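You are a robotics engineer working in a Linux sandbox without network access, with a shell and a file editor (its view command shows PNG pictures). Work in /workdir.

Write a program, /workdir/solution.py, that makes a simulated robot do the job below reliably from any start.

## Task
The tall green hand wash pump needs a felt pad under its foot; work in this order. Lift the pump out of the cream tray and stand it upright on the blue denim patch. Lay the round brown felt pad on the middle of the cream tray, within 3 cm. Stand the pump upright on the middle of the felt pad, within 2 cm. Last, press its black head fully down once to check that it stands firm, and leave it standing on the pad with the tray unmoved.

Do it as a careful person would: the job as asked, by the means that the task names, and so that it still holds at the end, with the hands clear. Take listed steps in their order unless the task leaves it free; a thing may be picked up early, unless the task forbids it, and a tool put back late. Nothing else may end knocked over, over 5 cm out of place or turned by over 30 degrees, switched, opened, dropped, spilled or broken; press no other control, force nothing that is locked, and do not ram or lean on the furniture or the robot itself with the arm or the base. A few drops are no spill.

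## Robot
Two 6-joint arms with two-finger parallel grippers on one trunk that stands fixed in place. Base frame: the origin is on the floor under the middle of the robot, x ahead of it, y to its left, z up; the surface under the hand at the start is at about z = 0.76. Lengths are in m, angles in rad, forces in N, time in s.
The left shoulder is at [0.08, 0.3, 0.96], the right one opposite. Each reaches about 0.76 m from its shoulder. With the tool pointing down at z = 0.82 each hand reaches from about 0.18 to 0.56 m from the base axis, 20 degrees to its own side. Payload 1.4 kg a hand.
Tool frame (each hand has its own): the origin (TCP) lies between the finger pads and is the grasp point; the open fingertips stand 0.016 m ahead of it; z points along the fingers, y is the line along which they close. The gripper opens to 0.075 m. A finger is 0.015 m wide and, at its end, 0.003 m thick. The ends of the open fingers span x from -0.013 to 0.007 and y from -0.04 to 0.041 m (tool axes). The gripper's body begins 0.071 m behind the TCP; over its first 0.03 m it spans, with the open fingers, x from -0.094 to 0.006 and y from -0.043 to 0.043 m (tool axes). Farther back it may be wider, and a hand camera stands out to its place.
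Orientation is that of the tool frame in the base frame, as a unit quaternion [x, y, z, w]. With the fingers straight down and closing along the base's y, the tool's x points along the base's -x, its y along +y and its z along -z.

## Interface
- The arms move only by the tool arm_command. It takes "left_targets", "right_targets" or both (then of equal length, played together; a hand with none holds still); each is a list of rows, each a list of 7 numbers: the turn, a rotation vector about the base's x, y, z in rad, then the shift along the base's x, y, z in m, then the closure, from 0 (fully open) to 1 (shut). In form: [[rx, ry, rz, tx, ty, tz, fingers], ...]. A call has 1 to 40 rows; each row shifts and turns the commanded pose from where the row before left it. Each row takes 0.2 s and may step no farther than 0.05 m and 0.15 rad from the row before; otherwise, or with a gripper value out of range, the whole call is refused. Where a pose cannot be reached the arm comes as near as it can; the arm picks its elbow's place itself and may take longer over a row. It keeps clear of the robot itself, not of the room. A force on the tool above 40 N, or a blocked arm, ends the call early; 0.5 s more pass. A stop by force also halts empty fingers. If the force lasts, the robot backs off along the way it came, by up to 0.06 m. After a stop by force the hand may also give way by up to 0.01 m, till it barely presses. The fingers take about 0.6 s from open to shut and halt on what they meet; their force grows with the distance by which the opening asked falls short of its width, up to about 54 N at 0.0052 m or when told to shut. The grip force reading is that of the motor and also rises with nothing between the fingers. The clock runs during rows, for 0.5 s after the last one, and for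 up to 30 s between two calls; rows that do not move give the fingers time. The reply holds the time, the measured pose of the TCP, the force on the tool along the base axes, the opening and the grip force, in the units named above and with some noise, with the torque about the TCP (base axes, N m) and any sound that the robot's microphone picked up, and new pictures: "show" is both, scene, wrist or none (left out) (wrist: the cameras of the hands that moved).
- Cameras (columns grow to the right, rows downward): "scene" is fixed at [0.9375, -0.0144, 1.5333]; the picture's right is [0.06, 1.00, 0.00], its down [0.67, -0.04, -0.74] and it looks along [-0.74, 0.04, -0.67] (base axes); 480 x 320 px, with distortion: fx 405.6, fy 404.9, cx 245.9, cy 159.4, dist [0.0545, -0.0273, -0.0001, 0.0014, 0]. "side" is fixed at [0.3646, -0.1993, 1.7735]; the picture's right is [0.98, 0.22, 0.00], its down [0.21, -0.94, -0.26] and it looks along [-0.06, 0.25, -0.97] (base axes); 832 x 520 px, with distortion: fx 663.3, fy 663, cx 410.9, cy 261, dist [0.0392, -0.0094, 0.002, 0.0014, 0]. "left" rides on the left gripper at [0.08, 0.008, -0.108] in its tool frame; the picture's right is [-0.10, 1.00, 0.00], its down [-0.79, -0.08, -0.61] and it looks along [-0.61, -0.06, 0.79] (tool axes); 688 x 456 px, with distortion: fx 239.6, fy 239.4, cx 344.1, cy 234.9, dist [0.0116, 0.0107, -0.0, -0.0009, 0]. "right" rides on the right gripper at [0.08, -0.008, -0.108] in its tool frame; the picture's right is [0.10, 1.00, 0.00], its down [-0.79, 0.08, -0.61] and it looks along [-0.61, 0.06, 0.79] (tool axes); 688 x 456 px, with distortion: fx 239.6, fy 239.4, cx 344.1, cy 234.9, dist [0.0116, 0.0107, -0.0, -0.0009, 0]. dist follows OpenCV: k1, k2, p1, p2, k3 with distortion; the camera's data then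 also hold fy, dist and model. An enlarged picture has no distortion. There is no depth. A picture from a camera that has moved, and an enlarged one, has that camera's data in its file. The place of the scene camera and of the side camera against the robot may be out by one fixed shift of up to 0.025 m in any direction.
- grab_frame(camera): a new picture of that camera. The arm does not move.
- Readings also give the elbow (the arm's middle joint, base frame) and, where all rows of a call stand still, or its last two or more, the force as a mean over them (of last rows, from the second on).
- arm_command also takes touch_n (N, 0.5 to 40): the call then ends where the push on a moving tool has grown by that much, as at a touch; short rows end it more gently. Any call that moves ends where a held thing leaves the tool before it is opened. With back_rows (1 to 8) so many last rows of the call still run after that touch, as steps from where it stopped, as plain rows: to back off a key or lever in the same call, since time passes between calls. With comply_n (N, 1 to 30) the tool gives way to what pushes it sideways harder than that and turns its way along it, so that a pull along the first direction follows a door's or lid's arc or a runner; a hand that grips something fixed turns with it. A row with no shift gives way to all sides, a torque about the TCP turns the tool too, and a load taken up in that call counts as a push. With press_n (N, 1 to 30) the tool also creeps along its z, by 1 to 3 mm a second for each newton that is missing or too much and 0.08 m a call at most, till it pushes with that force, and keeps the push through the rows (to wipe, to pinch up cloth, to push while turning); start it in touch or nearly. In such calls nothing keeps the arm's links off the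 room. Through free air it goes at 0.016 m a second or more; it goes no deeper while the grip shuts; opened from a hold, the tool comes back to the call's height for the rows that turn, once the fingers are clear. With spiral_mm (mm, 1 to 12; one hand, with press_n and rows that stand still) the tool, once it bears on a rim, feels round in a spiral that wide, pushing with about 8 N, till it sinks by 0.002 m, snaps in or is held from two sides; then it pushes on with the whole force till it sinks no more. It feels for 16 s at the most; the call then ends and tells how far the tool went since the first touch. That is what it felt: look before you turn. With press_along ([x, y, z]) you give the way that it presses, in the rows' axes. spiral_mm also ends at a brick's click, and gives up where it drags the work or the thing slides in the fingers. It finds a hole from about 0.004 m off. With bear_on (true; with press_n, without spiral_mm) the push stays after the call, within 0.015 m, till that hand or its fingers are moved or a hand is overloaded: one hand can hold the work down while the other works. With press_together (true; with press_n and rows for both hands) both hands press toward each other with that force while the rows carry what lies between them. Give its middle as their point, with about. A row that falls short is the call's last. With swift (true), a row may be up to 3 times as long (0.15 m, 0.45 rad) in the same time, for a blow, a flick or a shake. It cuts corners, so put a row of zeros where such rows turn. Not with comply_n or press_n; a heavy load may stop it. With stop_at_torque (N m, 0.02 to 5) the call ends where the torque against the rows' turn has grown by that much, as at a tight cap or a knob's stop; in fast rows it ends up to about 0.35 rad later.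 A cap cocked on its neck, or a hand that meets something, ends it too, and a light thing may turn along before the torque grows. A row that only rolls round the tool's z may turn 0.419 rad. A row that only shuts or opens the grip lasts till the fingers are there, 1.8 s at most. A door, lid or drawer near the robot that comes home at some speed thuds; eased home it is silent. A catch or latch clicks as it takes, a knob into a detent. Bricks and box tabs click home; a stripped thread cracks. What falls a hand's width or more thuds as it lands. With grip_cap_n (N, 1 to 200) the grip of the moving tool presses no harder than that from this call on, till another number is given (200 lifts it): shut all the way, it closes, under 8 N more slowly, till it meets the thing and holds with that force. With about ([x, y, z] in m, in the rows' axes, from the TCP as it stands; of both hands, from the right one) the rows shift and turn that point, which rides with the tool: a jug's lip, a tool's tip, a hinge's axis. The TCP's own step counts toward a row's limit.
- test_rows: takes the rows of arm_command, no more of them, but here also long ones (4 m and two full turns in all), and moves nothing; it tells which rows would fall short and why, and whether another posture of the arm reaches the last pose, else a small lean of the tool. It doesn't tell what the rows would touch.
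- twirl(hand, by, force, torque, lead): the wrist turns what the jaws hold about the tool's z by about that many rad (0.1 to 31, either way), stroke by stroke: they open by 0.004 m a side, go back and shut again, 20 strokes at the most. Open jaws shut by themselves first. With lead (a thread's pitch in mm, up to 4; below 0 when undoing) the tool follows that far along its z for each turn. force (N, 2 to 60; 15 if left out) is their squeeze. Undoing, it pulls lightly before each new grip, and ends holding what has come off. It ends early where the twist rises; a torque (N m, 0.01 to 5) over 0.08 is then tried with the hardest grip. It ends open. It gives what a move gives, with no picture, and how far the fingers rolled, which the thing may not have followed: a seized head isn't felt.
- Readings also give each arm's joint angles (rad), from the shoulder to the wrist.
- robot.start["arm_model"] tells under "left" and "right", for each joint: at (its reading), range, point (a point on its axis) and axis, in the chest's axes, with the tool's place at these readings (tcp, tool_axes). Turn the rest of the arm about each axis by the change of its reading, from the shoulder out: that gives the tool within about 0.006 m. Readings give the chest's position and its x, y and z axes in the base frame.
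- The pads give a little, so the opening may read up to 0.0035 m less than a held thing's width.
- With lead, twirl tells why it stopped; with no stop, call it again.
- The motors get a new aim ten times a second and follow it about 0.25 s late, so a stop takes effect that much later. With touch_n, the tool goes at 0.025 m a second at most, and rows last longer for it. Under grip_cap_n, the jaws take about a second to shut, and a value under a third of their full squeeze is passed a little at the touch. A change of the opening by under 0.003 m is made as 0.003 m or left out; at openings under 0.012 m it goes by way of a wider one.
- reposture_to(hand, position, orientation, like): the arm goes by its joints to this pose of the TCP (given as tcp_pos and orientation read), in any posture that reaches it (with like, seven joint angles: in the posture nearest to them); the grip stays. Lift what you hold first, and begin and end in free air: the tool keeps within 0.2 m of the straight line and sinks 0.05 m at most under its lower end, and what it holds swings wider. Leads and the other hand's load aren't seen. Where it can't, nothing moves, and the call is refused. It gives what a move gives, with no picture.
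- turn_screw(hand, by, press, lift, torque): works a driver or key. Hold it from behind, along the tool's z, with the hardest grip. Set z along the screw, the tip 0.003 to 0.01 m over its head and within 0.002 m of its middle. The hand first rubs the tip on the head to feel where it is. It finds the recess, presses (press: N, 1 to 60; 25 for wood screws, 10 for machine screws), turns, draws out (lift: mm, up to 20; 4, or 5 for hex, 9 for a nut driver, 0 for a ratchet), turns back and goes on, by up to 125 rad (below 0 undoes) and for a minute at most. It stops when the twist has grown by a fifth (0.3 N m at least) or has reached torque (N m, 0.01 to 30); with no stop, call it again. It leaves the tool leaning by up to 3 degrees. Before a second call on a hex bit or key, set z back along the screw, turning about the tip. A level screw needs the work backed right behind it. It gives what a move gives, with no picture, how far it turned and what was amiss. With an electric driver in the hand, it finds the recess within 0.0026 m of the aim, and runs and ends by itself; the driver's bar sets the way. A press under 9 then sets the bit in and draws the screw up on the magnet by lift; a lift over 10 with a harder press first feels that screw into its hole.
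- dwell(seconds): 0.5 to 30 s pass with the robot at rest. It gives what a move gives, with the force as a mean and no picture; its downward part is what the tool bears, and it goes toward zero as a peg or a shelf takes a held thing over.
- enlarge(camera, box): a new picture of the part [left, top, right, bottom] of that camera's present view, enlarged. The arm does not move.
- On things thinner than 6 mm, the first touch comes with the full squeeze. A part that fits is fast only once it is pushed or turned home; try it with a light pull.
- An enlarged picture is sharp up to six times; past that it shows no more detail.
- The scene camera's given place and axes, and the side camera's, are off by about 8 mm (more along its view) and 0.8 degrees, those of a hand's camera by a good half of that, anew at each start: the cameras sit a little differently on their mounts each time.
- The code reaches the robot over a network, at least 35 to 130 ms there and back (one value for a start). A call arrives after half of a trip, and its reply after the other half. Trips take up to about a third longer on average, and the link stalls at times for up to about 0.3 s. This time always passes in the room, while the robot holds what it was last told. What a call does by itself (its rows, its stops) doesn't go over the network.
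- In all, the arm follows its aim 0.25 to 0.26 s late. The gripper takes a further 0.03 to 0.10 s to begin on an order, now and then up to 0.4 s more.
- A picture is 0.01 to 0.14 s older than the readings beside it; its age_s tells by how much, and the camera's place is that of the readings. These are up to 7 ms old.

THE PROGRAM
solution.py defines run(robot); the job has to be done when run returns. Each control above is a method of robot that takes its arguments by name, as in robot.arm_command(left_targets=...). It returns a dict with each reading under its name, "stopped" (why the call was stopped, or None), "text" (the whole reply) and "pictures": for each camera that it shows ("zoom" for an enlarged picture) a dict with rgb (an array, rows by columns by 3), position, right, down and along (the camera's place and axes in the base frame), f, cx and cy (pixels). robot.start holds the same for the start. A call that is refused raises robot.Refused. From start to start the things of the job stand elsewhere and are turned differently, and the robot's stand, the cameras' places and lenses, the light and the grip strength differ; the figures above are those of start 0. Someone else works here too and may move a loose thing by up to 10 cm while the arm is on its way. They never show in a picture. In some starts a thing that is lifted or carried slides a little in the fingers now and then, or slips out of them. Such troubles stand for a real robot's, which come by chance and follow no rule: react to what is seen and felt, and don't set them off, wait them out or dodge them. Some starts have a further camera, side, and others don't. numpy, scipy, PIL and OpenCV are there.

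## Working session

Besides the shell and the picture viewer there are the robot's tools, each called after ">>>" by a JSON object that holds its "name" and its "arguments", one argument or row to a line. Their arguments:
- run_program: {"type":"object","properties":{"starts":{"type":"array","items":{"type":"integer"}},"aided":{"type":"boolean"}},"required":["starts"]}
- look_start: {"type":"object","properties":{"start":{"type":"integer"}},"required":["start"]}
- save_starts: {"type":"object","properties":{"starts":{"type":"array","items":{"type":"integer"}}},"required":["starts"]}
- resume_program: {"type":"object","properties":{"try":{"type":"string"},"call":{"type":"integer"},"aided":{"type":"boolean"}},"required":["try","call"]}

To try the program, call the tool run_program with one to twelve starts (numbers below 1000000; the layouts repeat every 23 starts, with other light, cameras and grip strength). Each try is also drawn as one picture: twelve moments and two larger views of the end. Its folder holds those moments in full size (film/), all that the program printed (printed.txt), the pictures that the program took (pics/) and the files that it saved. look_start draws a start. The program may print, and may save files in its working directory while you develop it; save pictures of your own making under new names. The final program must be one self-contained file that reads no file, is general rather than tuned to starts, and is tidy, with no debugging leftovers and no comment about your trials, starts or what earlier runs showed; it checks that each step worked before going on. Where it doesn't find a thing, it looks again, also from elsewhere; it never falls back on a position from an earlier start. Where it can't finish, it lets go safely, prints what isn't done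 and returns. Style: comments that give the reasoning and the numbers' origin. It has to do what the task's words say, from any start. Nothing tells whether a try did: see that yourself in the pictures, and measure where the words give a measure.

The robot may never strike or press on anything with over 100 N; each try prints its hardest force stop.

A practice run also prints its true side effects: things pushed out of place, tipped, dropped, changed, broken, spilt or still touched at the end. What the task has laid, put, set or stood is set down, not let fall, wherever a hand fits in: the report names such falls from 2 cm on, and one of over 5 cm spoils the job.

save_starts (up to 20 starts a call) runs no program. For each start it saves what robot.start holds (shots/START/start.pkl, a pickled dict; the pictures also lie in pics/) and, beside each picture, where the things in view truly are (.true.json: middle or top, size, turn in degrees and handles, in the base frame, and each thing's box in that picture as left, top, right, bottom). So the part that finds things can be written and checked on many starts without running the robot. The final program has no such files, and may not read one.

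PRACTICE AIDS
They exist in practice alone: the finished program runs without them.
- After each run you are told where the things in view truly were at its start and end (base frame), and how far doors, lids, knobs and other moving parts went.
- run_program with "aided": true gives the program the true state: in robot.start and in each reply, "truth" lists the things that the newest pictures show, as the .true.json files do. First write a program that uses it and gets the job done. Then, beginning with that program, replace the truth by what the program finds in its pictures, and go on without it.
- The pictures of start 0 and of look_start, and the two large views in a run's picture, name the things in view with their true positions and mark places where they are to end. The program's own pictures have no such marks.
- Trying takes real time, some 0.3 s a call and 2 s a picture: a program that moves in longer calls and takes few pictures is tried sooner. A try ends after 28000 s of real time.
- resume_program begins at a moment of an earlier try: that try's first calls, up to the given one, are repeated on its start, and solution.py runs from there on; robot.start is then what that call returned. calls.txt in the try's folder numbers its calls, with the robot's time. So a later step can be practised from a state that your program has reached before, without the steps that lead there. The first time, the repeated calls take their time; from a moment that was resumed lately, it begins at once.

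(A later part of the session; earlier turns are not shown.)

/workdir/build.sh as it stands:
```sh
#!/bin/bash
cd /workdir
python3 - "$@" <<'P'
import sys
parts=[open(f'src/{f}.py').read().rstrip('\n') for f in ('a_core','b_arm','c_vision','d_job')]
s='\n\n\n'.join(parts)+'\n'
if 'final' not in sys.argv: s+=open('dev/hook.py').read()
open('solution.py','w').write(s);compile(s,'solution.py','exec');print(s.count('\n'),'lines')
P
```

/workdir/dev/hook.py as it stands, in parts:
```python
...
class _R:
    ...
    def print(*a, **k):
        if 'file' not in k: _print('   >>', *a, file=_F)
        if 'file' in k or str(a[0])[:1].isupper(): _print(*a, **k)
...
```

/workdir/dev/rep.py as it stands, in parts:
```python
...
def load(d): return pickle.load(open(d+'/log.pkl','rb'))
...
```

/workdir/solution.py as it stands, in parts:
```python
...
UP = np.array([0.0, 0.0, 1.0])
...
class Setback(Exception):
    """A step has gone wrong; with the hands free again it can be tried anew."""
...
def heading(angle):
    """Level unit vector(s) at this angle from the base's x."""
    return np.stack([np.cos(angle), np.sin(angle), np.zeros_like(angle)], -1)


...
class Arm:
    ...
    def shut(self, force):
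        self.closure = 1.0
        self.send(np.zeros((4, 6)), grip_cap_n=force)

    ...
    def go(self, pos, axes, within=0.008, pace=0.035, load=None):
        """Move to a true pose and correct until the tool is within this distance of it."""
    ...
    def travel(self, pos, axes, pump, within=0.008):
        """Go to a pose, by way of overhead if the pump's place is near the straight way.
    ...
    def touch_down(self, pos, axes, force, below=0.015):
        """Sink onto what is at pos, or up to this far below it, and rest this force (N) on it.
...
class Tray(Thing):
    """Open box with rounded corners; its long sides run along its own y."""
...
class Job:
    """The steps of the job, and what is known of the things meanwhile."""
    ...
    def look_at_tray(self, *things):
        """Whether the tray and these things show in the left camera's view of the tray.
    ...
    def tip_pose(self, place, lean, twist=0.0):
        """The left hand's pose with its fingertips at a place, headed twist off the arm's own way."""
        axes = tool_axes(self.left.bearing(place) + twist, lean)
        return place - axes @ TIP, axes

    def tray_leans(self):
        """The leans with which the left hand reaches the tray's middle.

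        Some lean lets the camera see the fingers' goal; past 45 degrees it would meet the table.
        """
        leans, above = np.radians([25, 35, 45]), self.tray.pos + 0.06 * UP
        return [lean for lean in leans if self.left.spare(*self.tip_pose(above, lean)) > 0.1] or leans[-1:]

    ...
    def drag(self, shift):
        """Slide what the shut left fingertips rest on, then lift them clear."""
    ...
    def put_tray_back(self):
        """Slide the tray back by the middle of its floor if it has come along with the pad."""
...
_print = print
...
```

>>> {"name": "run_program", "arguments": {
  "starts": [121,122,123,124,125,126],
  "aided": true
}}

```text
start 121: the program ran to its end; ended at 351 s after 275 calls; force stops 0; side effects: none; picture: runs/042_start121/film.png
truly, at the start (base frame, m): hand wash pump middle [0.535, 0.05, 0.84], turned 90.0 degrees; denim patch middle [0.532, -0.218, 0.763], its own corners [[0.619, -0.27, 0.763], [0.605, -0.153, 0.765], [0.448, -0.168, 0.763], [0.462, -0.285, 0.763]], 100% lying open; felt pad middle [0.437, 0.263, 0.762], turned 77.0 degrees; guest tray middle [0.535, 0.05, 0.777], turned 90.0 degrees; hand wash pump head middle [0.542, 0.05, 0.939], slid to -0.0 (shut 0.0, open 0.013); red wool cake middle [0.506, 0.4, 0.79], turned -90.0 degrees; sewing machine sew key middle [0.686, -0.398, 0.925], slid to -0.0 (shut 0.0, open 0.002); wool winder crank middle [0.579, 0.56, 0.829], turned to 0.0 degrees (shut 0.0, open 180.0); sewing machine foot lifter middle [0.726, -0.353, 0.943], turned to 40.0 degrees (shut 0.0, open 40.0); sewing machine presser foot middle [0.728, -0.398, 0.852], slid to 0.016 (shut 0.0, open 0.016); wool winder spindle middle [0.636, 0.56, 0.873],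 turned to 0.0 degrees (shut 0.0, open 90.0); white bobbin middle [0.786, -0.22, 0.766], turned 90.0 degrees; blue thread spool middle [0.766, -0.14, 0.781], turned 90.0 degrees; sewing machine middle [0.726, -0.53, 0.899], turned -90.0 degrees; brass thimble middle [0.726, -0.06, 0.771], turned 90.0 degrees; button press lever middle [0.729, 0.098, 1.082], turned to 0.0 degrees (shut 0.0, open 66.0)
truly, at the end (base frame, m): hand wash pump middle [0.537, 0.047, 0.844], turned 103.0 degrees; denim patch middle [0.532, -0.218, 0.763], its own corners [[0.619, -0.27, 0.763], [0.605, -0.153, 0.765], [0.448, -0.168, 0.763], [0.462, -0.285, 0.763]], 100% lying open; felt pad middle [0.536, 0.047, 0.766], turned 6.0 degrees; guest tray middle [0.54, 0.053, 0.777], turned 89.0 degrees; hand wash pump head middle [0.544, 0.049, 0.943], slid to -0.0 (shut 0.0, open 0.013); red wool cake middle [0.506, 0.4, 0.79], turned -90.0 degrees; button press lever middle [0.729, 0.098, 1.082], turned to 0.0 degrees (shut 0.0, open 66.0); brass thimble middle [0.726, -0.06, 0.771], turned 90.0 degrees; blue thread spool middle [0.766, -0.14, 0.781], turned 90.0 degrees; button press ram middle [0.801, 0.129, 0.937], slid to 0.0 (shut 0.0, open 0.076)
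truly, parts that move: hand wash pump head slides from 0 (shut) to 13 (open) mm: -0 at the start, -0 to 13 on the way, -0 at the end; sewing machine sew key slides from 0 (shut) to 2 (open) mm: -0 at the start, -0 to -0 on the way, -0 at the end; wool winder crank turns from 0 (shut) to 180 (open) degrees: 0 at the start, 0 to 0 on the way, 0 at the end; sewing machine foot lifter turns from 0 (shut) to 40 (open) degrees: 40 at the start, 40 to 40 on the way, 40 at the end; sewing machine presser foot slides from 0 (shut) to 16 (open) mm: 16 at the start, 16 to 16 on the way, 16 at the end; wool winder spindle turns from 0 (shut) to 90 (open) degrees: 0 at the start, 0 to 0 on the way, 0 at the end; button press lever turns from 0 (shut) to 66 (open) degrees: 0 at the start, 0 to 0 on the way, 0 at the end; button press ram slides from 0 (shut) to 76 (open) mm: 0 at the start, 0 to 0 on the way, 0 at the end
DROP 0 [ 38.3 101.6]
Setback: dropped for the test.
Setback: the right arm was stopped: stopped in row 9 (right hand): the held thing left the tool; the commanded pose is now the measured one.
Finished.
calls 275 pics 71 time 350.9

start 122: the program ran to its end; ended at 363 s after 317 calls; force stops 0; side effects: none; picture: runs/042_start122/film.png
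truly, at the start (base frame, m): hand wash pump middle [0.485, 0.05, 0.84], turned 90.0 degrees; denim patch middle [0.482, -0.218, 0.763], its own corners [[0.569, -0.27, 0.763], [0.555, -0.153, 0.765], [0.398, -0.168, 0.763], [0.412, -0.285, 0.763]], 100% lying open; felt pad middle [0.4, 0.27, 0.762], turned -106.0 degrees; guest tray middle [0.485, 0.05, 0.777], turned 90.0 degrees; hand wash pump head middle [0.492, 0.05, 0.939], slid to -0.0 (shut 0.0, open 0.013); red wool cake middle [0.456, 0.4, 0.79], turned -90.0 degrees; sewing machine sew key middle [0.636, -0.398, 0.925], slid to -0.0 (shut 0.0, open 0.002); sewing machine foot lifter middle [0.676, -0.353, 0.943], turned to 40.0 degrees (shut 0.0, open 40.0); wool winder crank middle [0.529, 0.56, 0.829], turned to 0.0 degrees (shut 0.0, open 180.0); sewing machine presser foot middle [0.678, -0.398, 0.852], slid to 0.016 (shut 0.0, open 0.016); wool winder spindle middle [0.586, 0.56, 0.873], turned to 0.0 degrees (shut 0.0, open 90.0); white bobbin middle [0.736, -0.22, 0.766], turned 90.0 degrees; blue thread spool middle [0.716, -0.14, 0.781], turned 90.0 degrees; sewing machine middle [0.676, -0.53, 0.899], turned -90.0 degrees; brass thimble middle [0.676, -0.06, 0.771], turned 90.0 degrees; button press ram middle [0.751, 0.129, 0.937], slid to 0.0 (shut 0.0, open 0.076)
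truly, at the end (base frame, m): hand wash pump middle [0.484, 0.061, 0.844], turned 96.0 degrees; denim patch middle [0.482, -0.218, 0.763], its own corners [[0.569, -0.27, 0.763], [0.555, -0.153, 0.765], [0.398, -0.168, 0.763], [0.412, -0.285, 0.763]], 100% lying open; felt pad middle [0.483, 0.059, 0.766], turned -139.0 degrees; guest tray middle [0.484, 0.048, 0.777], turned 90.0 degrees; hand wash pump head middle [0.49, 0.062, 0.943], slid to -0.0 (shut 0.0, open 0.013); red wool cake middle [0.456, 0.4, 0.79], turned -90.0 degrees; button press lever middle [0.679, 0.098, 1.082], turned to 0.0 degrees (shut 0.0, open 66.0); brass thimble middle [0.676, -0.06, 0.771], turned 90.0 degrees; blue thread spool middle [0.716, -0.14, 0.781], turned 90.0 degrees; button press ram middle [0.751, 0.129, 0.937], slid to 0.0 (shut 0.0, open 0.076); sewing machine foot lifter middle [0.676, -0.353, 0.943], turned to 40.0 degrees (shut 0.0, open 40.0); sewing machine sew key middle [0.636, -0.398, 0.925], slid to -0.0 (shut 0.0, open 0.002)
truly, parts that move: hand wash pump head slides from 0 (shut) to 13 (open) mm: -0 at the start, -0 to 13 on the way, -0 at the end; sewing machine sew key slides from 0 (shut) to 2 (open) mm: -0 at the start, -0 to -0 on the way, -0 at the end; sewing machine foot lifter turns from 0 (shut) to 40 (open) degrees: 40 at the start, 40 to 40 on the way, 40 at the end; wool winder crank turns from 0 (shut) to 180 (open) degrees: 0 at the start, 0 to 0 on the way, 0 at the end; sewing machine presser foot slides from 0 (shut) to 16 (open) mm: 16 at the start, 16 to 16 on the way, 16 at the end; wool winder spindle turns from 0 (shut) to 90 (open) degrees: 0 at the start, 0 to 0 on the way, 0 at the end; button press ram slides from 0 (shut) to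 76 (open) mm: 0 at the start, 0 to 0 on the way, 0 at the end; button press lever turns from 0 (shut) to 66 (open) degrees: 0 at the start, 0 to 0 on the way, 0 at the end
DROP 2 [52.1 30.7]
Setback: dropped for the test.
Finished.
calls 317 pics 75 time 362.1

start 123: the program ran to its end; ended at 338 s after 284 calls; force stops 0; side effects: none; picture: runs/042_start123/film.png
truly, at the start (base frame, m): hand wash pump middle [0.485, 0.1, 0.84], turned 90.0 degrees; denim patch middle [0.482, -0.168, 0.763], its own corners [[0.569, -0.22, 0.763], [0.555, -0.103, 0.765], [0.398, -0.118, 0.763], [0.412, -0.235, 0.763]], 100% lying open; felt pad middle [0.441, 0.301, 0.762], turned 150.0 degrees; guest tray middle [0.485, 0.1, 0.777], turned 90.0 degrees; hand wash pump head middle [0.492, 0.1, 0.939], slid to -0.0 (shut 0.0, open 0.013); red wool cake middle [0.456, 0.45, 0.79], turned -90.0 degrees; sewing machine needle bar middle [0.664, -0.348, 0.88], slid to 0.0003 (shut 0.0, open 0.015); sewing machine foot lifter middle [0.676, -0.303, 0.943], turned to 40.0 degrees (shut 0.0, open 40.0); sewing machine presser foot middle [0.678, -0.348, 0.852], slid to 0.016 (shut 0.0, open 0.016); wool winder crank middle [0.529, 0.61, 0.829], turned to 0.0 degrees (shut 0.0, open 180.0); sewing machine middle [0.676, -0.48, 0.899], turned -90.0 degrees; wool winder spindle middle [0.586, 0.61, 0.873], turned to 0.0 degrees (shut 0.0, open 90.0); button press lever middle [0.679, 0.148, 1.082], turned to 0.0 degrees (shut 0.0, open 66.0); button press ram middle [0.751, 0.179, 0.937], slid to 0.0 (shut 0.0, open 0.076); white thread spool middle [0.676, -0.49, 1.049], turned 90.0 degrees; white bobbin middle [0.736, -0.17, 0.766], turned 90.0 degrees
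truly, at the end (base frame, m): hand wash pump middle [0.492, 0.099, 0.844], turned 89.0 degrees; denim patch middle [0.482, -0.168, 0.763], its own corners [[0.569, -0.22, 0.763], [0.555, -0.103, 0.765], [0.398, -0.118, 0.763], [0.412, -0.235, 0.763]], 100% lying open; felt pad middle [0.489, 0.101, 0.766], turned 103.0 degrees; guest tray middle [0.486, 0.1, 0.777], turned 90.0 degrees; hand wash pump head middle [0.499, 0.099, 0.943], slid to -0.0 (shut 0.0, open 0.013); red wool cake middle [0.456, 0.45, 0.79], turned -90.0 degrees; brass thimble middle [0.676, -0.01, 0.771], turned 90.0 degrees; button press lever middle [0.679, 0.148, 1.082], turned to 0.0 degrees (shut 0.0, open 66.0); blue thread spool middle [0.716, -0.09, 0.781], turned 90.0 degrees; sewing machine foot lifter middle [0.676, -0.303, 0.943], turned to 40.0 degrees (shut 0.0, open 40.0); sewing machine sew key middle [0.636, -0.348, 0.925], slid to -0.0 (shut 0.0, open 0.002); button press ram middle [0.751, 0.179, 0.937], slid to 0.0 (shut 0.0, open 0.076)
truly, parts that move: hand wash pump head slides from 0 (shut) to 13 (open) mm: -0 at the start, -0 to 13 on the way, -0 at the end; sewing machine needle bar slides from 0 (shut) to 15 (open) mm: 0.3 at the start, 0.3 to 0.3 on the way, 0.3 at the end; sewing machine foot lifter turns from 0 (shut) to 40 (open) degrees: 40 at the start, 40 to 40 on the way, 40 at the end; sewing machine presser foot slides from 0 (shut) to 16 (open) mm: 16 at the start, 16 to 16 on the way, 16 at the end; wool winder crank turns from 0 (shut) to 180 (open) degrees: 0 at the start, 0 to 0 on the way, 0 at the end; wool winder spindle turns from 0 (shut) to 90 (open) degrees: 0 at the start, 0 to 0 on the way, 0 at the end; button press lever turns from 0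 (shut) to 66 (open) degrees: 0 at the start, 0 to 0 on the way, 0 at the end; button press ram slides from 0 (shut) to 76 (open) mm: 0 at the start, 0 to 0 on the way, 0 at the end
DROP 1 [-49.7  20.5]
Setback: dropped for the test.
Setback: can't see the pad.
Finished.
calls 284 pics 80 time 337.4

start 124: the program ran to its end; ended at 243 s after 202 calls; force stops 0; side effects: felt pad tipped; picture: runs/042_start124/film.png
truly, at the start (base frame, m): hand wash pump middle [0.485, 0.05, 0.84], turned 90.0 degrees; denim patch middle [0.482, -0.218, 0.763], its own corners [[0.569, -0.27, 0.763], [0.555, -0.153, 0.765], [0.398, -0.168, 0.763], [0.412, -0.285, 0.763]], 100% lying open; felt pad middle [0.561, 0.25, 0.762], turned 0.0 degrees; guest tray middle [0.485, 0.05, 0.777], turned 90.0 degrees; hand wash pump head middle [0.492, 0.05, 0.939], slid to -0.0 (shut 0.0, open 0.013); red wool cake middle [0.456, 0.4, 0.79], turned -90.0 degrees; sewing machine sew key middle [0.636, -0.398, 0.925], slid to -0.0 (shut 0.0, open 0.002); sewing machine needle bar middle [0.664, -0.398, 0.88], slid to 0.0003 (shut 0.0, open 0.015); sewing machine foot lifter middle [0.676, -0.353, 0.943], turned to 40.0 degrees (shut 0.0, open 40.0); sewing machine presser foot middle [0.678, -0.398, 0.852], slid to 0.016 (shut 0.0, open 0.016); wool winder crank middle [0.529, 0.56, 0.829], turned to 0.0 degrees (shut 0.0, open 180.0); wool winder spindle middle [0.586, 0.56, 0.873], turned to 0.0 degrees (shut 0.0, open 90.0); white bobbin middle [0.736, -0.22, 0.766], turned 90.0 degrees; blue thread spool middle [0.716, -0.14, 0.781], turned 90.0 degrees; sewing machine middle [0.676, -0.53, 0.899], turned -90.0 degrees; brass thimble middle [0.676, -0.06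, 0.771], turned 90.0 degrees
truly, at the end (base frame, m): hand wash pump middle [0.492, 0.057, 0.844], turned 93.0 degrees; denim patch middle [0.482, -0.218, 0.763], its own corners [[0.569, -0.27, 0.763], [0.555, -0.153, 0.765], [0.398, -0.168, 0.763], [0.412, -0.285, 0.763]], 100% lying open; felt pad middle [0.492, 0.057, 0.766], turned 78.0 degrees; guest tray middle [0.484, 0.05, 0.777], turned 90.0 degrees; hand wash pump head middle [0.498, 0.058, 0.943], slid to -0.0 (shut 0.0, open 0.013); red wool cake middle [0.456, 0.4, 0.79], turned -90.0 degrees; button press lever middle [0.679, 0.098, 1.082], turned to 0.0 degrees (shut 0.0, open 66.0); brass thimble middle [0.676, -0.06, 0.771], turned 90.0 degrees; blue thread spool middle [0.716, -0.14, 0.781], turned 90.0 degrees; button press ram middle [0.751, 0.129, 0.937], slid to 0.0 (shut 0.0, open 0.076); sewing machine foot lifter middle [0.676, -0.353, 0.943], turned to 40.0 degrees (shut 0.0, open 40.0); sewing machine sew key middle [0.636, -0.398, 0.925], slid to -0.0 (shut 0.0, open 0.002)
truly, parts that move: hand wash pump head slides from 0 (shut) to 13 (open) mm: -0 at the start, -0 to 13 on the way, -0 at the end; sewing machine sew key slides from 0 (shut) to 2 (open) mm: -0 at the start, -0 to -0 on the way, -0 at the end; sewing machine needle bar slides from 0 (shut) to 15 (open) mm: 0.3 at the start, 0.3 to 0.3 on the way, 0.3 at the end; sewing machine foot lifter turns from 0 (shut) to 40 (open) degrees: 40 at the start, 40 to 40 on the way, 40 at the end; sewing machine presser foot slides from 0 (shut) to 16 (open) mm: 16 at the start, 16 to 16 on the way, 16 at the end; wool winder crank turns from 0 (shut) to 180 (open) degrees: 0 at the start, 0 to 0 on the way, 0 at the end; wool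 winder spindle turns from 0 (shut) to 90 (open) degrees: 0 at the start, 0 to 0 on the way, 0 at the end; button press lever turns from 0 (shut) to 66 (open) degrees: 0 at the start, 0 to 0 on the way, 0 at the end
DROP 0 [-18.2 101. ]
Setback: dropped for the test.
Finished.
calls 202 pics 57 time 242.6

start 125: the program ran to its end; ended at 348 s after 305 calls; force stops 0; side effects: felt pad tipped; picture: runs/042_start125/film.png
truly, at the start (base frame, m): hand wash pump middle [0.535, 0.1, 0.84], turned 90.0 degrees; denim patch middle [0.532, -0.168, 0.763], its own corners [[0.619, -0.22, 0.763], [0.605, -0.103, 0.765], [0.448, -0.118, 0.763], [0.462, -0.235, 0.763]], 100% lying open; felt pad middle [0.566, 0.308, 0.762], turned -9.0 degrees; guest tray middle [0.535, 0.1, 0.777], turned 90.0 degrees; hand wash pump head middle [0.542, 0.1, 0.939], slid to -0.0 (shut 0.0, open 0.013); red wool cake middle [0.506, 0.45, 0.79], turned -90.0 degrees; sewing machine sew key middle [0.686, -0.348, 0.925], slid to -0.0 (shut 0.0, open 0.002); sewing machine foot lifter middle [0.726, -0.303, 0.943], turned to 40.0 degrees (shut 0.0, open 40.0); sewing machine presser foot middle [0.728, -0.348, 0.852], slid to 0.016 (shut 0.0, open 0.016); wool winder crank middle [0.579, 0.61, 0.829], turned to 0.0 degrees (shut 0.0, open 180.0); sewing machine middle [0.726, -0.48, 0.899], turned -90.0 degrees; wool winder spindle middle [0.636, 0.61, 0.873], turned to 0.0 degrees (shut 0.0, open 90.0); button press lever middle [0.729, 0.148, 1.082], turned to 0.0 degrees (shut 0.0, open 66.0); sewing machine switch middle [0.668, -0.62, 0.85], turned to -7.0 degrees (shut -7.0, open 7.0); button press ram middle [0.801, 0.179, 0.937], slid to 0.0 (shut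 0.0, open 0.076); white bobbin middle [0.786, -0.17, 0.766], turned 90.0 degrees
truly, at the end (base frame, m): hand wash pump middle [0.54, 0.094, 0.844], turned 90.0 degrees; denim patch middle [0.532, -0.168, 0.763], its own corners [[0.619, -0.22, 0.763], [0.605, -0.103, 0.765], [0.448, -0.118, 0.763], [0.462, -0.235, 0.763]], 100% lying open; felt pad middle [0.539, 0.092, 0.766], turned 79.0 degrees; guest tray middle [0.539, 0.095, 0.777], turned 89.0 degrees; hand wash pump head middle [0.547, 0.094, 0.943], slid to -0.0 (shut 0.0, open 0.013); red wool cake middle [0.506, 0.45, 0.79], turned -90.0 degrees; button press lever middle [0.729, 0.148, 1.082], turned to 0.0 degrees (shut 0.0, open 66.0); brass thimble middle [0.726, -0.01, 0.771], turned 90.0 degrees; blue thread spool middle [0.766, -0.09, 0.781], turned 90.0 degrees; sewing machine foot lifter middle [0.726, -0.303, 0.943], turned to 40.0 degrees (shut 0.0, open 40.0); sewing machine sew key middle [0.686, -0.348, 0.925], slid to -0.0 (shut 0.0, open 0.002); button press ram middle [0.801, 0.179, 0.937], slid to 0.0 (shut 0.0, open 0.076)
truly, parts that move: hand wash pump head slides from 0 (shut) to 13 (open) mm: -0 at the start, -0 to 13 on the way, -0 at the end; sewing machine sew key slides from 0 (shut) to 2 (open) mm: -0 at the start, -0 to -0 on the way, -0 at the end; sewing machine foot lifter turns from 0 (shut) to 40 (open) degrees: 40 at the start, 40 to 40 on the way, 40 at the end; sewing machine presser foot slides from 0 (shut) to 16 (open) mm: 16 at the start, 16 to 16 on the way, 16 at the end; wool winder crank turns from 0 (shut) to 180 (open) degrees: 0 at the start, 0 to 0 on the way, 0 at the end; wool winder spindle turns from 0 (shut) to 90 (open) degrees: 0 at the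 start, 0 to 0 on the way, 0 at the end; button press lever turns from 0 (shut) to 66 (open) degrees: 0 at the start, 0 to 0 on the way, 0 at the end; sewing machine switch turns from -7 (shut) to 7 (open) degrees: -7 at the start, -7 to -7 on the way, -7 at the end
DROP 3 [-50.4 100. ]
Setback: dropped for the test.
Finished.
calls 305 pics 74 time 347.8

start 126: the program ran to its end; ended at 323 s after 266 calls; force stops 0; side effects: none; picture: runs/042_start126/film.png
truly, at the start (base frame, m): hand wash pump middle [0.485, 0.1, 0.84], turned 90.0 degrees; denim patch middle [0.482, -0.168, 0.763], its own corners [[0.569, -0.22, 0.763], [0.555, -0.103, 0.765], [0.398, -0.118, 0.763], [0.412, -0.235, 0.763]], 100% lying open; felt pad middle [0.565, 0.335, 0.762], turned 57.0 degrees; guest tray middle [0.485, 0.1, 0.777], turned 90.0 degrees; hand wash pump head middle [0.492, 0.1, 0.939], slid to -0.0 (shut 0.0, open 0.013); red wool cake middle [0.456, 0.45, 0.79], turned -90.0 degrees; sewing machine sew key middle [0.636, -0.348, 0.925], slid to -0.0 (shut 0.0, open 0.002); wool winder crank middle [0.529, 0.61, 0.829], turned to 0.0 degrees (shut 0.0, open 180.0); sewing machine middle [0.676, -0.48, 0.899], turned -90.0 degrees; wool winder spindle middle [0.586, 0.61, 0.873], turned to 0.0 degrees (shut 0.0, open 90.0); button press lever middle [0.679, 0.148, 1.082], turned to 0.0 degrees (shut 0.0, open 66.0); button press ram middle [0.751, 0.179, 0.937], slid to 0.0 (shut 0.0, open 0.076); white bobbin middle [0.736, -0.17, 0.766], turned 90.0 degrees; sewing machine switch middle [0.618, -0.62, 0.85], turned to -7.0 degrees (shut -7.0, open 7.0); blue thread spool middle [0.716, -0.09, 0.781], turned 90.0 degrees; brass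 thimble middle [0.676, -0.01, 0.771], turned 90.0 degrees
truly, at the end (base frame, m): hand wash pump middle [0.488, 0.108, 0.844], turned 91.0 degrees; denim patch middle [0.482, -0.168, 0.763], its own corners [[0.569, -0.22, 0.763], [0.555, -0.103, 0.765], [0.398, -0.118, 0.763], [0.412, -0.235, 0.763]], 100% lying open; felt pad middle [0.484, 0.105, 0.766], turned 9.0 degrees; guest tray middle [0.485, 0.1, 0.777], turned 90.0 degrees; hand wash pump head middle [0.496, 0.109, 0.943], slid to -0.0 (shut 0.0, open 0.013); red wool cake middle [0.456, 0.45, 0.79], turned -90.0 degrees; brass thimble middle [0.676, -0.01, 0.771], turned 90.0 degrees; button press lever middle [0.679, 0.148, 1.082], turned to 0.0 degrees (shut 0.0, open 66.0); blue thread spool middle [0.716, -0.09, 0.781], turned 90.0 degrees; sewing machine foot lifter middle [0.676, -0.303, 0.943], turned to 40.0 degrees (shut 0.0, open 40.0); sewing machine sew key middle [0.636, -0.348, 0.925], slid to -0.0 (shut 0.0, open 0.002); button press ram middle [0.751, 0.179, 0.937], slid to 0.0 (shut 0.0, open 0.076)
truly, parts that move: hand wash pump head slides from 0 (shut) to 13 (open) mm: -0 at the start, -0 to 13 on the way, -0 at the end; sewing machine sew key slides from 0 (shut) to 2 (open) mm: -0 at the start, -0 to -0 on the way, -0 at the end; wool winder crank turns from 0 (shut) to 180 (open) degrees: 0 at the start, 0 to 0 on the way, 0 at the end; wool winder spindle turns from 0 (shut) to 90 (open) degrees: 0 at the start, 0 to 0 on the way, 0 at the end; button press lever turns from 0 (shut) to 66 (open) degrees: 0 at the start, 0 to 0 on the way, 0 at the end; button press ram slides from 0 (shut) to 76 (open) mm: 0 at the start, 0 to 0 on the way, 0 at the end; sewing machine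 switch turns from -7 (shut) to 7 (open) degrees: -7 at the start, -7 to -7 on the way, -7 at the end; sewing machine presser foot slides from 0 (shut) to 16 (open) mm: 16 at the start, 16 to 16 on the way, 16 at the end
DROP 2 [48.7 23.6]
Setback: dropped for the test.
Finished.
calls 266 pics 68 time 322.5
```

```bash
cd /workdir && cat > dev/padhist.py <<'E'
import pickle,sys,glob,numpy as np
for d in sorted(glob.glob(f'runs/{sys.argv[1]}_*')):
    P=pickle.load(open(d+'/log.pkl','rb')); last=None; print(d)
    marks={}; n=0
    for l in open(d+'/trace.txt'):
        if l[:1].isdigit(): n=int(l.split()[0])
        if l.startswith('== ') and l.split()[1] in('draw_pad_clear','put_tray_back','drag','leave_pad','pick_pad','pump_to_pad') or 'Setback' in l: marks.setdefault(n,[]).append(l.strip()[:40])
    cur={}
    for i,(name,k,r) in enumerate(P['log'],1):
        for t in r.get('truth') or []:
            if t['name'] in('felt pad','guest tray'): cur[t['name']]=(tuple((np.array(t['centre'])*1000).round().astype(int).tolist()),round(t.get('tilt',0)))
        s=str(list(cur.values()))
        if s!=last and name=='grab_frame': print('  ',i,s); last=s
        if i in marks: print('  ',i,marks[i])
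E
python3 dev/padhist.py 042
```

```text
runs/042_start121
   2 [((437, 263, 762), 0), ((535, 50, 777), 0)]
   46 ['== pick_pad']
   66 ['>> Setback: dropped for the test.']
   68 ['== pick_pad']
   70 [((563, 148, 766), 0), ((535, 50, 777), 0)]
   74 ['== draw_pad_clear']
   83 ['== drag']
   95 ['== put_tray_back']
   97 [((567, 140, 766), 0), ((536, 48, 777), 0)]
   108 ['== drag']
   131 [((567, 141, 766), 0), ((537, 50, 777), 0)]
   144 [((528, 49, 801), 1), ((540, 53, 777), 0)]
   146 [((361, 135, 958), 11), ((540, 53, 777), 0)]
   148 ['== leave_pad']
   166 [((535, 45, 766), 0), ((540, 53, 777), 0)]
   166 ['== pump_to_pad']
   176 ['>> Setback: the right arm was stopped: s']
   185 ['== pump_to_pad']
   218 [((536, 46, 765), 0), ((540, 53, 777), 0)]
   223 [((536, 46, 766), 0), ((540, 53, 777), 0)]
   255 [((536, 46, 766), 1), ((540, 53, 777), 0)]
   257 [((536, 46, 766), 0), ((540, 53, 777), 0)]
   261 [((536, 46, 766), 1), ((540, 53, 777), 0)]
   274 [((536, 47, 766), 0), ((540, 53, 777), 0)]
runs/042_start122
   2 [((400, 270, 762), 0), ((485, 50, 777), 0)]
   45 ['== pick_pad']
   66 ['>> Setback: dropped for the test.']
   68 ['== pick_pad']
   70 [((535, 93, 766), 0), ((485, 50, 777), 0)]
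   74 ['== draw_pad_clear']
   83 ['== drag']
   93 ['== put_tray_back']
   95 [((522, 94, 766), 0), ((484, 50, 777), 0)]
   113 [((480, 59, 801), 1), ((484, 48, 777), 0)]
   116 ['== leave_pad']
   135 [((480, 58, 766), 0), ((484, 48, 777), 0)]
   135 ['== pump_to_pad']
   178 [((481, 58, 765), 0), ((484, 48, 777), 0)]
   189 [((481, 58, 766), 0), ((484, 48, 777), 0)]
   222 [((482, 59, 765), 1), ((484, 48, 777), 0)]
   233 [((482, 59, 766), 0), ((484, 48, 777), 0)]
   261 [((482, 59, 765), 1), ((484, 48, 777), 0)]
   266 [((482, 59, 766), 0), ((484, 48, 777), 0)]
   302 [((483, 59, 766), 0), ((484, 48, 777), 0)]
runs/042_start123
   2 [((441, 301, 762), 0), ((485, 100, 777), 0)]
   48 ['== pick_pad']
   68 ['>> Setback: dropped for the test.']
   70 ['== pick_pad']
   72 [((436, 126, 766), 0), ((485, 100, 777), 0)]
   82 [">> Setback: can't see the pad."]
   84 ['== pick_pad']
   96 ['== draw_pad_clear']
   110 ['== drag']
   116 ['== put_tray_back']
   118 [((446, 126, 766), 0), ((486, 100, 777), 0)]
   140 [((486, 102, 804), 16), ((486, 100, 777), 0)]
   143 ['== leave_pad']
   162 [((487, 99, 766), 0), ((486, 100, 777), 0)]
   162 ['== pump_to_pad']
   194 [((487, 99, 765), 0), ((486, 100, 777), 0)]
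   203 [((488, 99, 766), 0), ((486, 100, 777), 0)]
   228 [((488, 100, 765), 0), ((486, 100, 777), 0)]
   233 [((488, 100, 766), 0), ((486, 100, 777), 0)]
   254 [((489, 100, 766), 0), ((486, 100, 777), 0)]
   283 [((489, 101, 766), 0), ((486, 100, 777), 0)]
runs/042_start124
   2 [((561, 250, 762), 0), ((485, 50, 777), 0)]
   46 ['== pick_pad']
   66 ['>> Setback: dropped for the test.']
   68 ['== pick_pad']
   70 [((476, 144, 766), 180), ((485, 50, 777), 0)]
   88 [((489, 58, 802), 165), ((484, 50, 777), 0)]
   91 ['== leave_pad']
   111 [((490, 58, 766), 180), ((484, 50, 777), 0)]
   111 ['== pump_to_pad']
   146 [((491, 58, 765), 180), ((484, 50, 777), 0)]
   151 [((491, 58, 766), 180), ((484, 50, 777), 0)]
   176 [((491, 57, 766), 180), ((484, 50, 777), 0)]
   184 [((491, 57, 766), 179), ((484, 50, 777), 0)]
   188 [((492, 57, 766), 180), ((484, 50, 777), 0)]
runs/042_start125
   2 [((566, 308, 762), 0), ((535, 100, 777), 0)]
   56 ['== pick_pad']
   76 ['>> Setback: dropped for the test.']
   78 ['== pick_pad']
   80 [((490, 189, 766), 180), ((535, 100, 777), 0)]
   80 ['== draw_pad_clear']
   90 ['== drag']
   97 ['== put_tray_back']
   99 [((501, 186, 766), 180), ((537, 99, 777), 0)]
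   117 [((535, 102, 803), 180), ((539, 95, 777), 0)]
   119 [((355, 170, 954), 170), ((539, 95, 777), 0)]
   121 ['== leave_pad']
   133 [((536, 93, 766), 180), ((539, 95, 777), 0)]
   133 ['== pump_to_pad']
   171 [((536, 93, 765), 179), ((539, 95, 777), 0)]
   183 [((536, 92, 766), 180), ((539, 95, 777), 0)]
   210 [((537, 92, 766), 178), ((539, 95, 777), 0)]
   222 [((537, 91, 766), 180), ((539, 95, 777), 0)]
   244 [((538, 92, 765), 180), ((539, 95, 777), 0)]
   249 [((538, 92, 766), 180), ((539, 95, 777), 0)]
   272 [((539, 92, 766), 180), ((539, 95, 777), 0)]
   284 [((538, 92, 766), 180), ((539, 95, 777), 0)]
   288 [((539, 92, 766), 180), ((539, 95, 777), 0)]
runs/042_start126
   2 [((565, 335, 762), 0), ((485, 100, 777), 0)]
   49 ['== pick_pad']
   71 ['>> Setback: dropped for the test.']
   73 ['== pick_pad']
   75 [((531, 126, 766), 0), ((485, 100, 777), 0)]
   77 ['== draw_pad_clear']
   87 ['== drag']
   96 ['== put_tray_back']
   98 [((521, 127, 766), 0), ((484, 100, 777), 0)]
   116 [((485, 104, 806), 0), ((484, 100, 777), 0)]
   119 ['== leave_pad']
   136 [((481, 104, 766), 0), ((484, 100, 777), 0)]
   136 ['== pump_to_pad']
   169 [((482, 104, 765), 1), ((484, 100, 777), 0)]
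   181 [((482, 103, 766), 0), ((484, 100, 777), 0)]
   211 [((483, 104, 765), 0), ((485, 100, 777), 0)]
   216 [((483, 104, 766), 1), ((485, 100, 777), 0)]
   237 [((483, 104, 766), 0), ((485, 100, 777), 0)]
   241 [((483, 104, 766), 1), ((485, 100, 777), 0)]
   247 [((483, 104, 766), 0), ((485, 100, 777), 0)]
   249 [((483, 104, 766), 1), ((485, 100, 777), 0)]
   253 [((484, 104, 766), 1), ((485, 100, 777), 0)]
   255 [((484, 105, 766), 1), ((485, 100, 777), 0)]
```

```bash
cd /workdir && cat > dev/t_back.py <<'E'
def _lay(self):
    g = np.random.default_rng(); arm = self.left
    for k in range(3):
        self.look_at_tray(); home = self.tray_home; t0 = np.array(_TR['guest tray']['centre'])
        sh = g.uniform(0.014, 0.022) * heading(np.array(g.uniform(0, 6.28)))
        pos, axes = self.tip_pose(self.tray.pos + Tray.FLOOR * UP, min(self.tray_leans()))
        arm.shut(10); arm.travel(pos + 0.05 * UP, axes, self.pump.pos); arm.go(pos + 0.016 * UP, axes, pace=0.02); arm.touch_down(pos, axes, 3.0); self.drag(sh)
        hist = []; la = self.look_at_tray
        def la2(*a):
            r = la(*a); hist.append('true %s meas %s' % ((np.array(_TR['guest tray']['centre']) - t0)[:2] * 1000, (self.tray.pos - home)[:2] * 1000)); return r
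        self.look_at_tray = la2; self.put_tray_back(); la2(); del self.look_at_tray
        _print('SHIFT', sh[:2] * 1000, ' | '.join(hist))
    self.pressed = True
    raise Setback('test over')
Job.lay_pad = _lay
E
./build.sh && cat dev/t_back.py >> solution.py && cd /tmp/imp && python3 -c "import runpy; runpy.run_path('/workdir/solution.py')"; cd /workdir; python3 -c "
from PIL import Image
a=[Image.open(f'runs/042_start124/pics/'+n) for n in sorted(__import__('os').listdir('runs/042_start124/pics')) if n.endswith('left.png')]
import os
ns=[n for n in sorted(os.listdir('runs/042_start124/pics')) if n.endswith('left.png')]; print(ns)"
```

```text
1459 lines
['000_left.png', '002_left.png', '005_left.png', '024_left.png', '032_left.png', '057_left.png', '061_left.png', '063_left.png', '085_left.png', '091_left.png', '095_left.png', '108_left.png', '134_left.png', '152_left.png', '173_left.png', '179_left.png', '183_left.png', '191_left.png', '194_left.png', '198_left.png', '202_left.png', '204_left.png', '206_left.png', '208_left.png', '210_left.png', '213_left.png', '215_left.png', '217_left.png', '219_left.png', '221_left.png', '234_left.png']
```

>>> {"name": "run_program", "arguments": {
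  "starts": [127,128,129],
  "aided": true
}}

```text
start 127: the program ran to its end; ended at 172 s after 129 calls; force stops 0; side effects: none; picture: runs/043_start127/film.png
truly, at the start (base frame, m): hand wash pump middle [0.485, 0.05, 0.84], turned 90.0 degrees; denim patch middle [0.482, -0.218, 0.763], its own corners [[0.569, -0.27, 0.763], [0.555, -0.153, 0.765], [0.398, -0.168, 0.763], [0.412, -0.285, 0.763]], 100% lying open; felt pad middle [0.525, 0.229, 0.762], turned -15.0 degrees; guest tray middle [0.485, 0.05, 0.777], turned 90.0 degrees; hand wash pump head middle [0.492, 0.05, 0.939], slid to -0.0 (shut 0.0, open 0.013); red wool cake middle [0.456, 0.4, 0.79], turned -90.0 degrees; sewing machine sew key middle [0.636, -0.398, 0.925], slid to -0.0 (shut 0.0, open 0.002); sewing machine foot lifter middle [0.676, -0.353, 0.943], turned to 40.0 degrees (shut 0.0, open 40.0); wool winder crank middle [0.529, 0.56, 0.829], turned to 0.0 degrees (shut 0.0, open 180.0); sewing machine presser foot middle [0.678, -0.398, 0.852], slid to 0.016 (shut 0.0, open 0.016); wool winder spindle middle [0.586, 0.56, 0.873], turned to 0.0 degrees (shut 0.0, open 90.0); white bobbin middle [0.736, -0.22, 0.766], turned 90.0 degrees; blue thread spool middle [0.716, -0.14, 0.781], turned 90.0 degrees; sewing machine middle [0.676, -0.53, 0.899], turned -90.0 degrees; brass thimble middle [0.676, -0.06, 0.771], turned 90.0 degrees; button press ram middle [0.751, 0.129, 0.937], slid to 0.0 (shut 0.0, open 0.076)
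truly, at the end (base frame, m): hand wash pump middle [0.482, -0.219, 0.84], turned 62.0 degrees; denim patch middle [0.482, -0.218, 0.763], its own corners [[0.569, -0.27, 0.763], [0.555, -0.153, 0.765], [0.398, -0.168, 0.763], [0.412, -0.285, 0.763]], 100% lying open; felt pad middle [0.525, 0.229, 0.762], turned -15.0 degrees; guest tray middle [0.426, 0.068, 0.777], turned 90.0 degrees; hand wash pump head middle [0.489, -0.221, 0.939], slid to -0.0 (shut 0.0, open 0.013); sewing machine sew key middle [0.636, -0.398, 0.925], slid to -0.0 (shut 0.0, open 0.002); sewing machine foot lifter middle [0.676, -0.353, 0.943], turned to 40.0 degrees (shut 0.0, open 40.0); sewing machine needle bar middle [0.664, -0.398, 0.88], slid to 0.0003 (shut 0.0, open 0.015); sewing machine presser foot middle [0.678, -0.398, 0.852], slid to 0.016 (shut 0.0, open 0.016); red wool cake middle [0.456, 0.4, 0.79], turned -90.0 degrees; brass thimble middle [0.676, -0.06, 0.771], turned 90.0 degrees; blue thread spool middle [0.716, -0.14, 0.781], turned 90.0 degrees; white bobbin middle [0.736, -0.22, 0.766], turned 90.0 degrees; bare steel bobbin middle [0.786, -0.26, 0.766], turned 90.0 degrees; sewing machine middle [0.676, -0.53, 0.899], turned -90.0 degrees; button press lever middle [0.679, 0.098, 1.082], turned to 0.0 degrees (shut 0.0, open 66.0)
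truly, parts that move: hand wash pump head slides from 0 (shut) to 13 (open) mm: -0 at the start, -0 to -0 on the way, -0 at the end; sewing machine sew key slides from 0 (shut) to 2 (open) mm: -0 at the start, -0 to -0 on the way, -0 at the end; sewing machine foot lifter turns from 0 (shut) to 40 (open) degrees: 40 at the start, 40 to 40 on the way, 40 at the end; wool winder crank turns from 0 (shut) to 180 (open) degrees: 0 at the start, 0 to 0 on the way, 0 at the end; sewing machine presser foot slides from 0 (shut) to 16 (open) mm: 16 at the start, 16 to 16 on the way, 16 at the end; wool winder spindle turns from 0 (shut) to 90 (open) degrees: 0 at the start, 0 to 0 on the way, 0 at the end; button press ram slides from 0 (shut) to 76 (open) mm: 0 at the start, 0 to 0 on the way, 0 at the end; button press lever turns from 0 (shut) to 66 (open) degrees: 0 at the start, 0 to 0 on the way, 0 at the end
Setback: something is in the left hand's way.
SHIFT [ -0.  -16.4] true [ 1. -3.] meas [ 1.2 -2.4] | true [ 1. -3.] meas [ 1.3 -2.5]
SHIFT [-19.6   0.7] true [-4.  1.] meas [-4.5  1.8] | true [-4.  1.] meas [-4.4  1.9]
SHIFT [-17.7  -0.9] true [-4. -1.] meas [-3.8 -2.1] | true [-4. -1.] meas [-3.7 -2.1]
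Setback: test over.
Not done: lay the pad on the middle of the tray; stand the pump on the middle of the pad; press the pump's head fully down; leave the pump on the pad with the tray unmoved.
calls 129 pics 27 time 172.4

start 128: the program ran to its end; ended at 199 s after 148 calls; force stops 0; side effects: none; picture: runs/043_start128/film.png
truly, at the start (base frame, m): hand wash pump middle [0.435, 0.0, 0.84], turned 90.0 degrees; denim patch middle [0.432, -0.268, 0.763], its own corners [[0.519, -0.32, 0.763], [0.505, -0.203, 0.765], [0.348, -0.218, 0.763], [0.362, -0.335, 0.763]], 100% lying open; felt pad middle [0.36, 0.152, 0.762], turned 84.0 degrees; guest tray middle [0.435, 0.0, 0.777], turned 90.0 degrees; hand wash pump head middle [0.442, 0.0, 0.939], slid to -0.0 (shut 0.0, open 0.013); red wool cake middle [0.406, 0.35, 0.79], turned -90.0 degrees; wool winder crank middle [0.479, 0.51, 0.829], turned to 0.0 degrees (shut 0.0, open 180.0); sewing machine sew key middle [0.586, -0.448, 0.925], slid to -0.0 (shut 0.0, open 0.002); wool winder spindle middle [0.536, 0.51, 0.873], turned to 0.0 degrees (shut 0.0, open 90.0); sewing machine foot lifter middle [0.626, -0.403, 0.943], turned to 40.0 degrees (shut 0.0, open 40.0); sewing machine presser foot middle [0.628, -0.448, 0.852], slid to 0.016 (shut 0.0, open 0.016); blue thread spool middle [0.666, -0.19, 0.781], turned 90.0 degrees; white bobbin middle [0.686, -0.27, 0.766], turned 90.0 degrees; brass thimble middle [0.626, -0.11, 0.771], turned 90.0 degrees; bare steel bobbin middle [0.736, -0.31, 0.766], turned 90.0 degrees; sewing machine middle [0.626, -0.58, 0.899], turned -90.0 degrees
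truly, at the end (base frame, m): hand wash pump middle [0.425, -0.272, 0.84], turned 55.0 degrees; denim patch middle [0.432, -0.268, 0.763], its own corners [[0.519, -0.32, 0.763], [0.505, -0.203, 0.765], [0.348, -0.218, 0.763], [0.362, -0.335, 0.763]], 100% lying open; felt pad middle [0.36, 0.152, 0.762], turned 84.0 degrees; guest tray middle [0.428, 0.001, 0.777], turned 90.0 degrees; hand wash pump head middle [0.431, -0.276, 0.939], slid to -0.0 (shut 0.0, open 0.013); sewing machine sew key middle [0.586, -0.448, 0.925], slid to -0.0 (shut 0.0, open 0.002); red wool cake middle [0.406, 0.35, 0.79], turned -90.0 degrees; sewing machine foot lifter middle [0.626, -0.403, 0.943], turned to 40.0 degrees (shut 0.0, open 40.0); sewing machine needle bar middle [0.614, -0.448, 0.88], slid to 0.0003 (shut 0.0, open 0.015); sewing machine presser foot middle [0.628, -0.448, 0.852], slid to 0.016 (shut 0.0, open 0.016); brass thimble middle [0.626, -0.11, 0.771], turned 90.0 degrees; button press lever middle [0.629, 0.048, 1.082], turned to 0.0 degrees (shut 0.0, open 66.0); blue thread spool middle [0.666, -0.19, 0.781], turned 90.0 degrees; white bobbin middle [0.686, -0.27, 0.766], turned 90.0 degrees; button press ram middle [0.701, 0.079, 0.937], slid to 0.0 (shut 0.0, open 0.076); bare steel bobbin middle [0.736, -0.31, 0.766], turned 90.0 degrees
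truly, parts that move: hand wash pump head slides from 0 (shut) to 13 (open) mm: -0 at the start, -0 to -0 on the way, -0 at the end; wool winder crank turns from 0 (shut) to 180 (open) degrees: 0 at the start, 0 to 0 on the way, 0 at the end; sewing machine sew key slides from 0 (shut) to 2 (open) mm: -0 at the start, -0 to -0 on the way, -0 at the end; wool winder spindle turns from 0 (shut) to 90 (open) degrees: 0 at the start, 0 to 0 on the way, 0 at the end; sewing machine foot lifter turns from 0 (shut) to 40 (open) degrees: 40 at the start, 40 to 40 on the way, 40 at the end; sewing machine presser foot slides from 0 (shut) to 16 (open) mm: 16 at the start, 16 to 16 on the way, 16 at the end; button press lever turns from 0 (shut) to 66 (open) degrees: 0 at the start, 0 to 0 on the way, 0 at the end; bobbin winder switch turns from -7 (shut) to 7 (open) degrees: -7 at the start, -7 to -7 on the way, -7 at the end
SHIFT [-11.2  12.2] true [-4.  3.] meas [-4.9  1.5] | true [-4.  3.] meas [-4.4  1.7] | true [-4.  3.] meas [-4.3  1.6]
SHIFT [-18.2   2.4] true [-5.  1.] meas [-3.4  2.6] | true [-5.  1.] meas [-3.5  2.7]
SHIFT [  2.7 -14.4] true [ 2. -3.] meas [ 0.9 -3.6] | true [ 2. -3.] meas [ 1.3 -3.4]
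Setback: test over.
Not done: lay the pad on the middle of the tray; stand the pump on the middle of the pad; press the pump's head fully down; leave the pump on the pad with the tray unmoved.
calls 148 pics 28 time 198.7

start 129: the program ran to its end; ended at 264 s after 189 calls; force stops 0; side effects: none; picture: runs/043_start129/film.png
truly, at the start (base frame, m): hand wash pump middle [0.485, 0.05, 0.84], turned 90.0 degrees; denim patch middle [0.482, -0.218, 0.763], its own corners [[0.569, -0.27, 0.763], [0.555, -0.153, 0.765], [0.398, -0.168, 0.763], [0.412, -0.285, 0.763]], 100% lying open; felt pad middle [0.462, 0.214, 0.762], turned -153.0 degrees; guest tray middle [0.485, 0.05, 0.777], turned 90.0 degrees; hand wash pump head middle [0.492, 0.05, 0.939], slid to -0.0 (shut 0.0, open 0.013); red wool cake middle [0.456, 0.4, 0.79], turned -90.0 degrees; sewing machine sew key middle [0.636, -0.398, 0.925], slid to -0.0 (shut 0.0, open 0.002); sewing machine foot lifter middle [0.676, -0.353, 0.943], turned to 40.0 degrees (shut 0.0, open 40.0); sewing machine presser foot middle [0.678, -0.398, 0.852], slid to 0.016 (shut 0.0, open 0.016); wool winder crank middle [0.529, 0.56, 0.829], turned to 0.0 degrees (shut 0.0, open 180.0); wool winder spindle middle [0.586, 0.56, 0.873], turned to 0.0 degrees (shut 0.0, open 90.0); white bobbin middle [0.736, -0.22, 0.766], turned 90.0 degrees; blue thread spool middle [0.716, -0.14, 0.781], turned 90.0 degrees; sewing machine middle [0.676, -0.53, 0.899], turned -90.0 degrees; brass thimble middle [0.676, -0.06, 0.771], turned 90.0 degrees; button press ram middle [0.751, 0.129, 0.937], slid to 0.0 (shut 0.0, open 0.076)
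truly, at the end (base frame, m): hand wash pump middle [0.481, -0.218, 0.84], turned 65.0 degrees; denim patch middle [0.482, -0.218, 0.763], its own corners [[0.569, -0.27, 0.763], [0.555, -0.153, 0.765], [0.398, -0.168, 0.763], [0.412, -0.285, 0.763]], 100% lying open; felt pad middle [0.462, 0.214, 0.762], turned -153.0 degrees; guest tray middle [0.486, 0.055, 0.777], turned 90.0 degrees; hand wash pump head middle [0.488, -0.221, 0.939], slid to -0.0 (shut 0.0, open 0.013); sewing machine sew key middle [0.636, -0.398, 0.925], slid to -0.0 (shut 0.0, open 0.002); sewing machine foot lifter middle [0.676, -0.353, 0.943], turned to 40.0 degrees (shut 0.0, open 40.0); sewing machine needle bar middle [0.664, -0.398, 0.88], slid to 0.0003 (shut 0.0, open 0.015); red wool cake middle [0.456, 0.4, 0.79], turned -90.0 degrees; sewing machine presser foot middle [0.678, -0.398, 0.852], slid to 0.016 (shut 0.0, open 0.016); brass thimble middle [0.676, -0.06, 0.771], turned 90.0 degrees; button press lever middle [0.679, 0.098, 1.082], turned to 0.0 degrees (shut 0.0, open 66.0); blue thread spool middle [0.716, -0.14, 0.781], turned 90.0 degrees; white bobbin middle [0.736, -0.22, 0.766], turned 90.0 degrees; button press ram middle [0.751, 0.129, 0.937], slid to 0.0 (shut 0.0, open 0.076); bare steel bobbin middle [0.786, -0.26, 0.766], turned 90.0 degrees
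truly, parts that move: hand wash pump head slides from 0 (shut) to 13 (open) mm: -0 at the start, -0 to -0 on the way, -0 at the end; sewing machine sew key slides from 0 (shut) to 2 (open) mm: -0 at the start, -0 to -0 on the way, -0 at the end; sewing machine foot lifter turns from 0 (shut) to 40 (open) degrees: 40 at the start, 40 to 40 on the way, 40 at the end; sewing machine presser foot slides from 0 (shut) to 16 (open) mm: 16 at the start, 16 to 16 on the way, 16 at the end; wool winder crank turns from 0 (shut) to 180 (open) degrees: 0 at the start, 0 to 0 on the way, 0 at the end; wool winder spindle turns from 0 (shut) to 90 (open) degrees: 0 at the start, 0 to 0 on the way, 0 at the end; button press ram slides from 0 (shut) to 76 (open) mm: 0 at the start, 0 to 0 on the way, 0 at the end; button press lever turns from 0 (shut) to 66 (open) degrees: 0 at the start, 0 to 0 on the way, 0 at the end
SHIFT [14.8 -2.1] true [ 7. -2.] meas [ 5.8 -3.8] | true [ 6. -1.] meas [ 5.4 -3.6] | true [ 6. -1.] meas [ 4.6 -3.5] | true [ 6. -1.] meas [ 5.7 -3.3]
SHIFT [-18.   -1.3] true [-4.  0.] meas [-3.1  2.7] | true [-4.  0.] meas [-3.3  2.9]
SHIFT [-6.6 17.6] true [-1.  6.] meas [-2.7  3.2] | true [-1.  6.] meas [-2.6  3.2]
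Setback: test over.
Not done: lay the pad on the middle of the tray; stand the pump on the middle of the pad; press the pump's head fully down; leave the pump on the pad with the tray unmoved.
calls 189 pics 27 time 264.0
```

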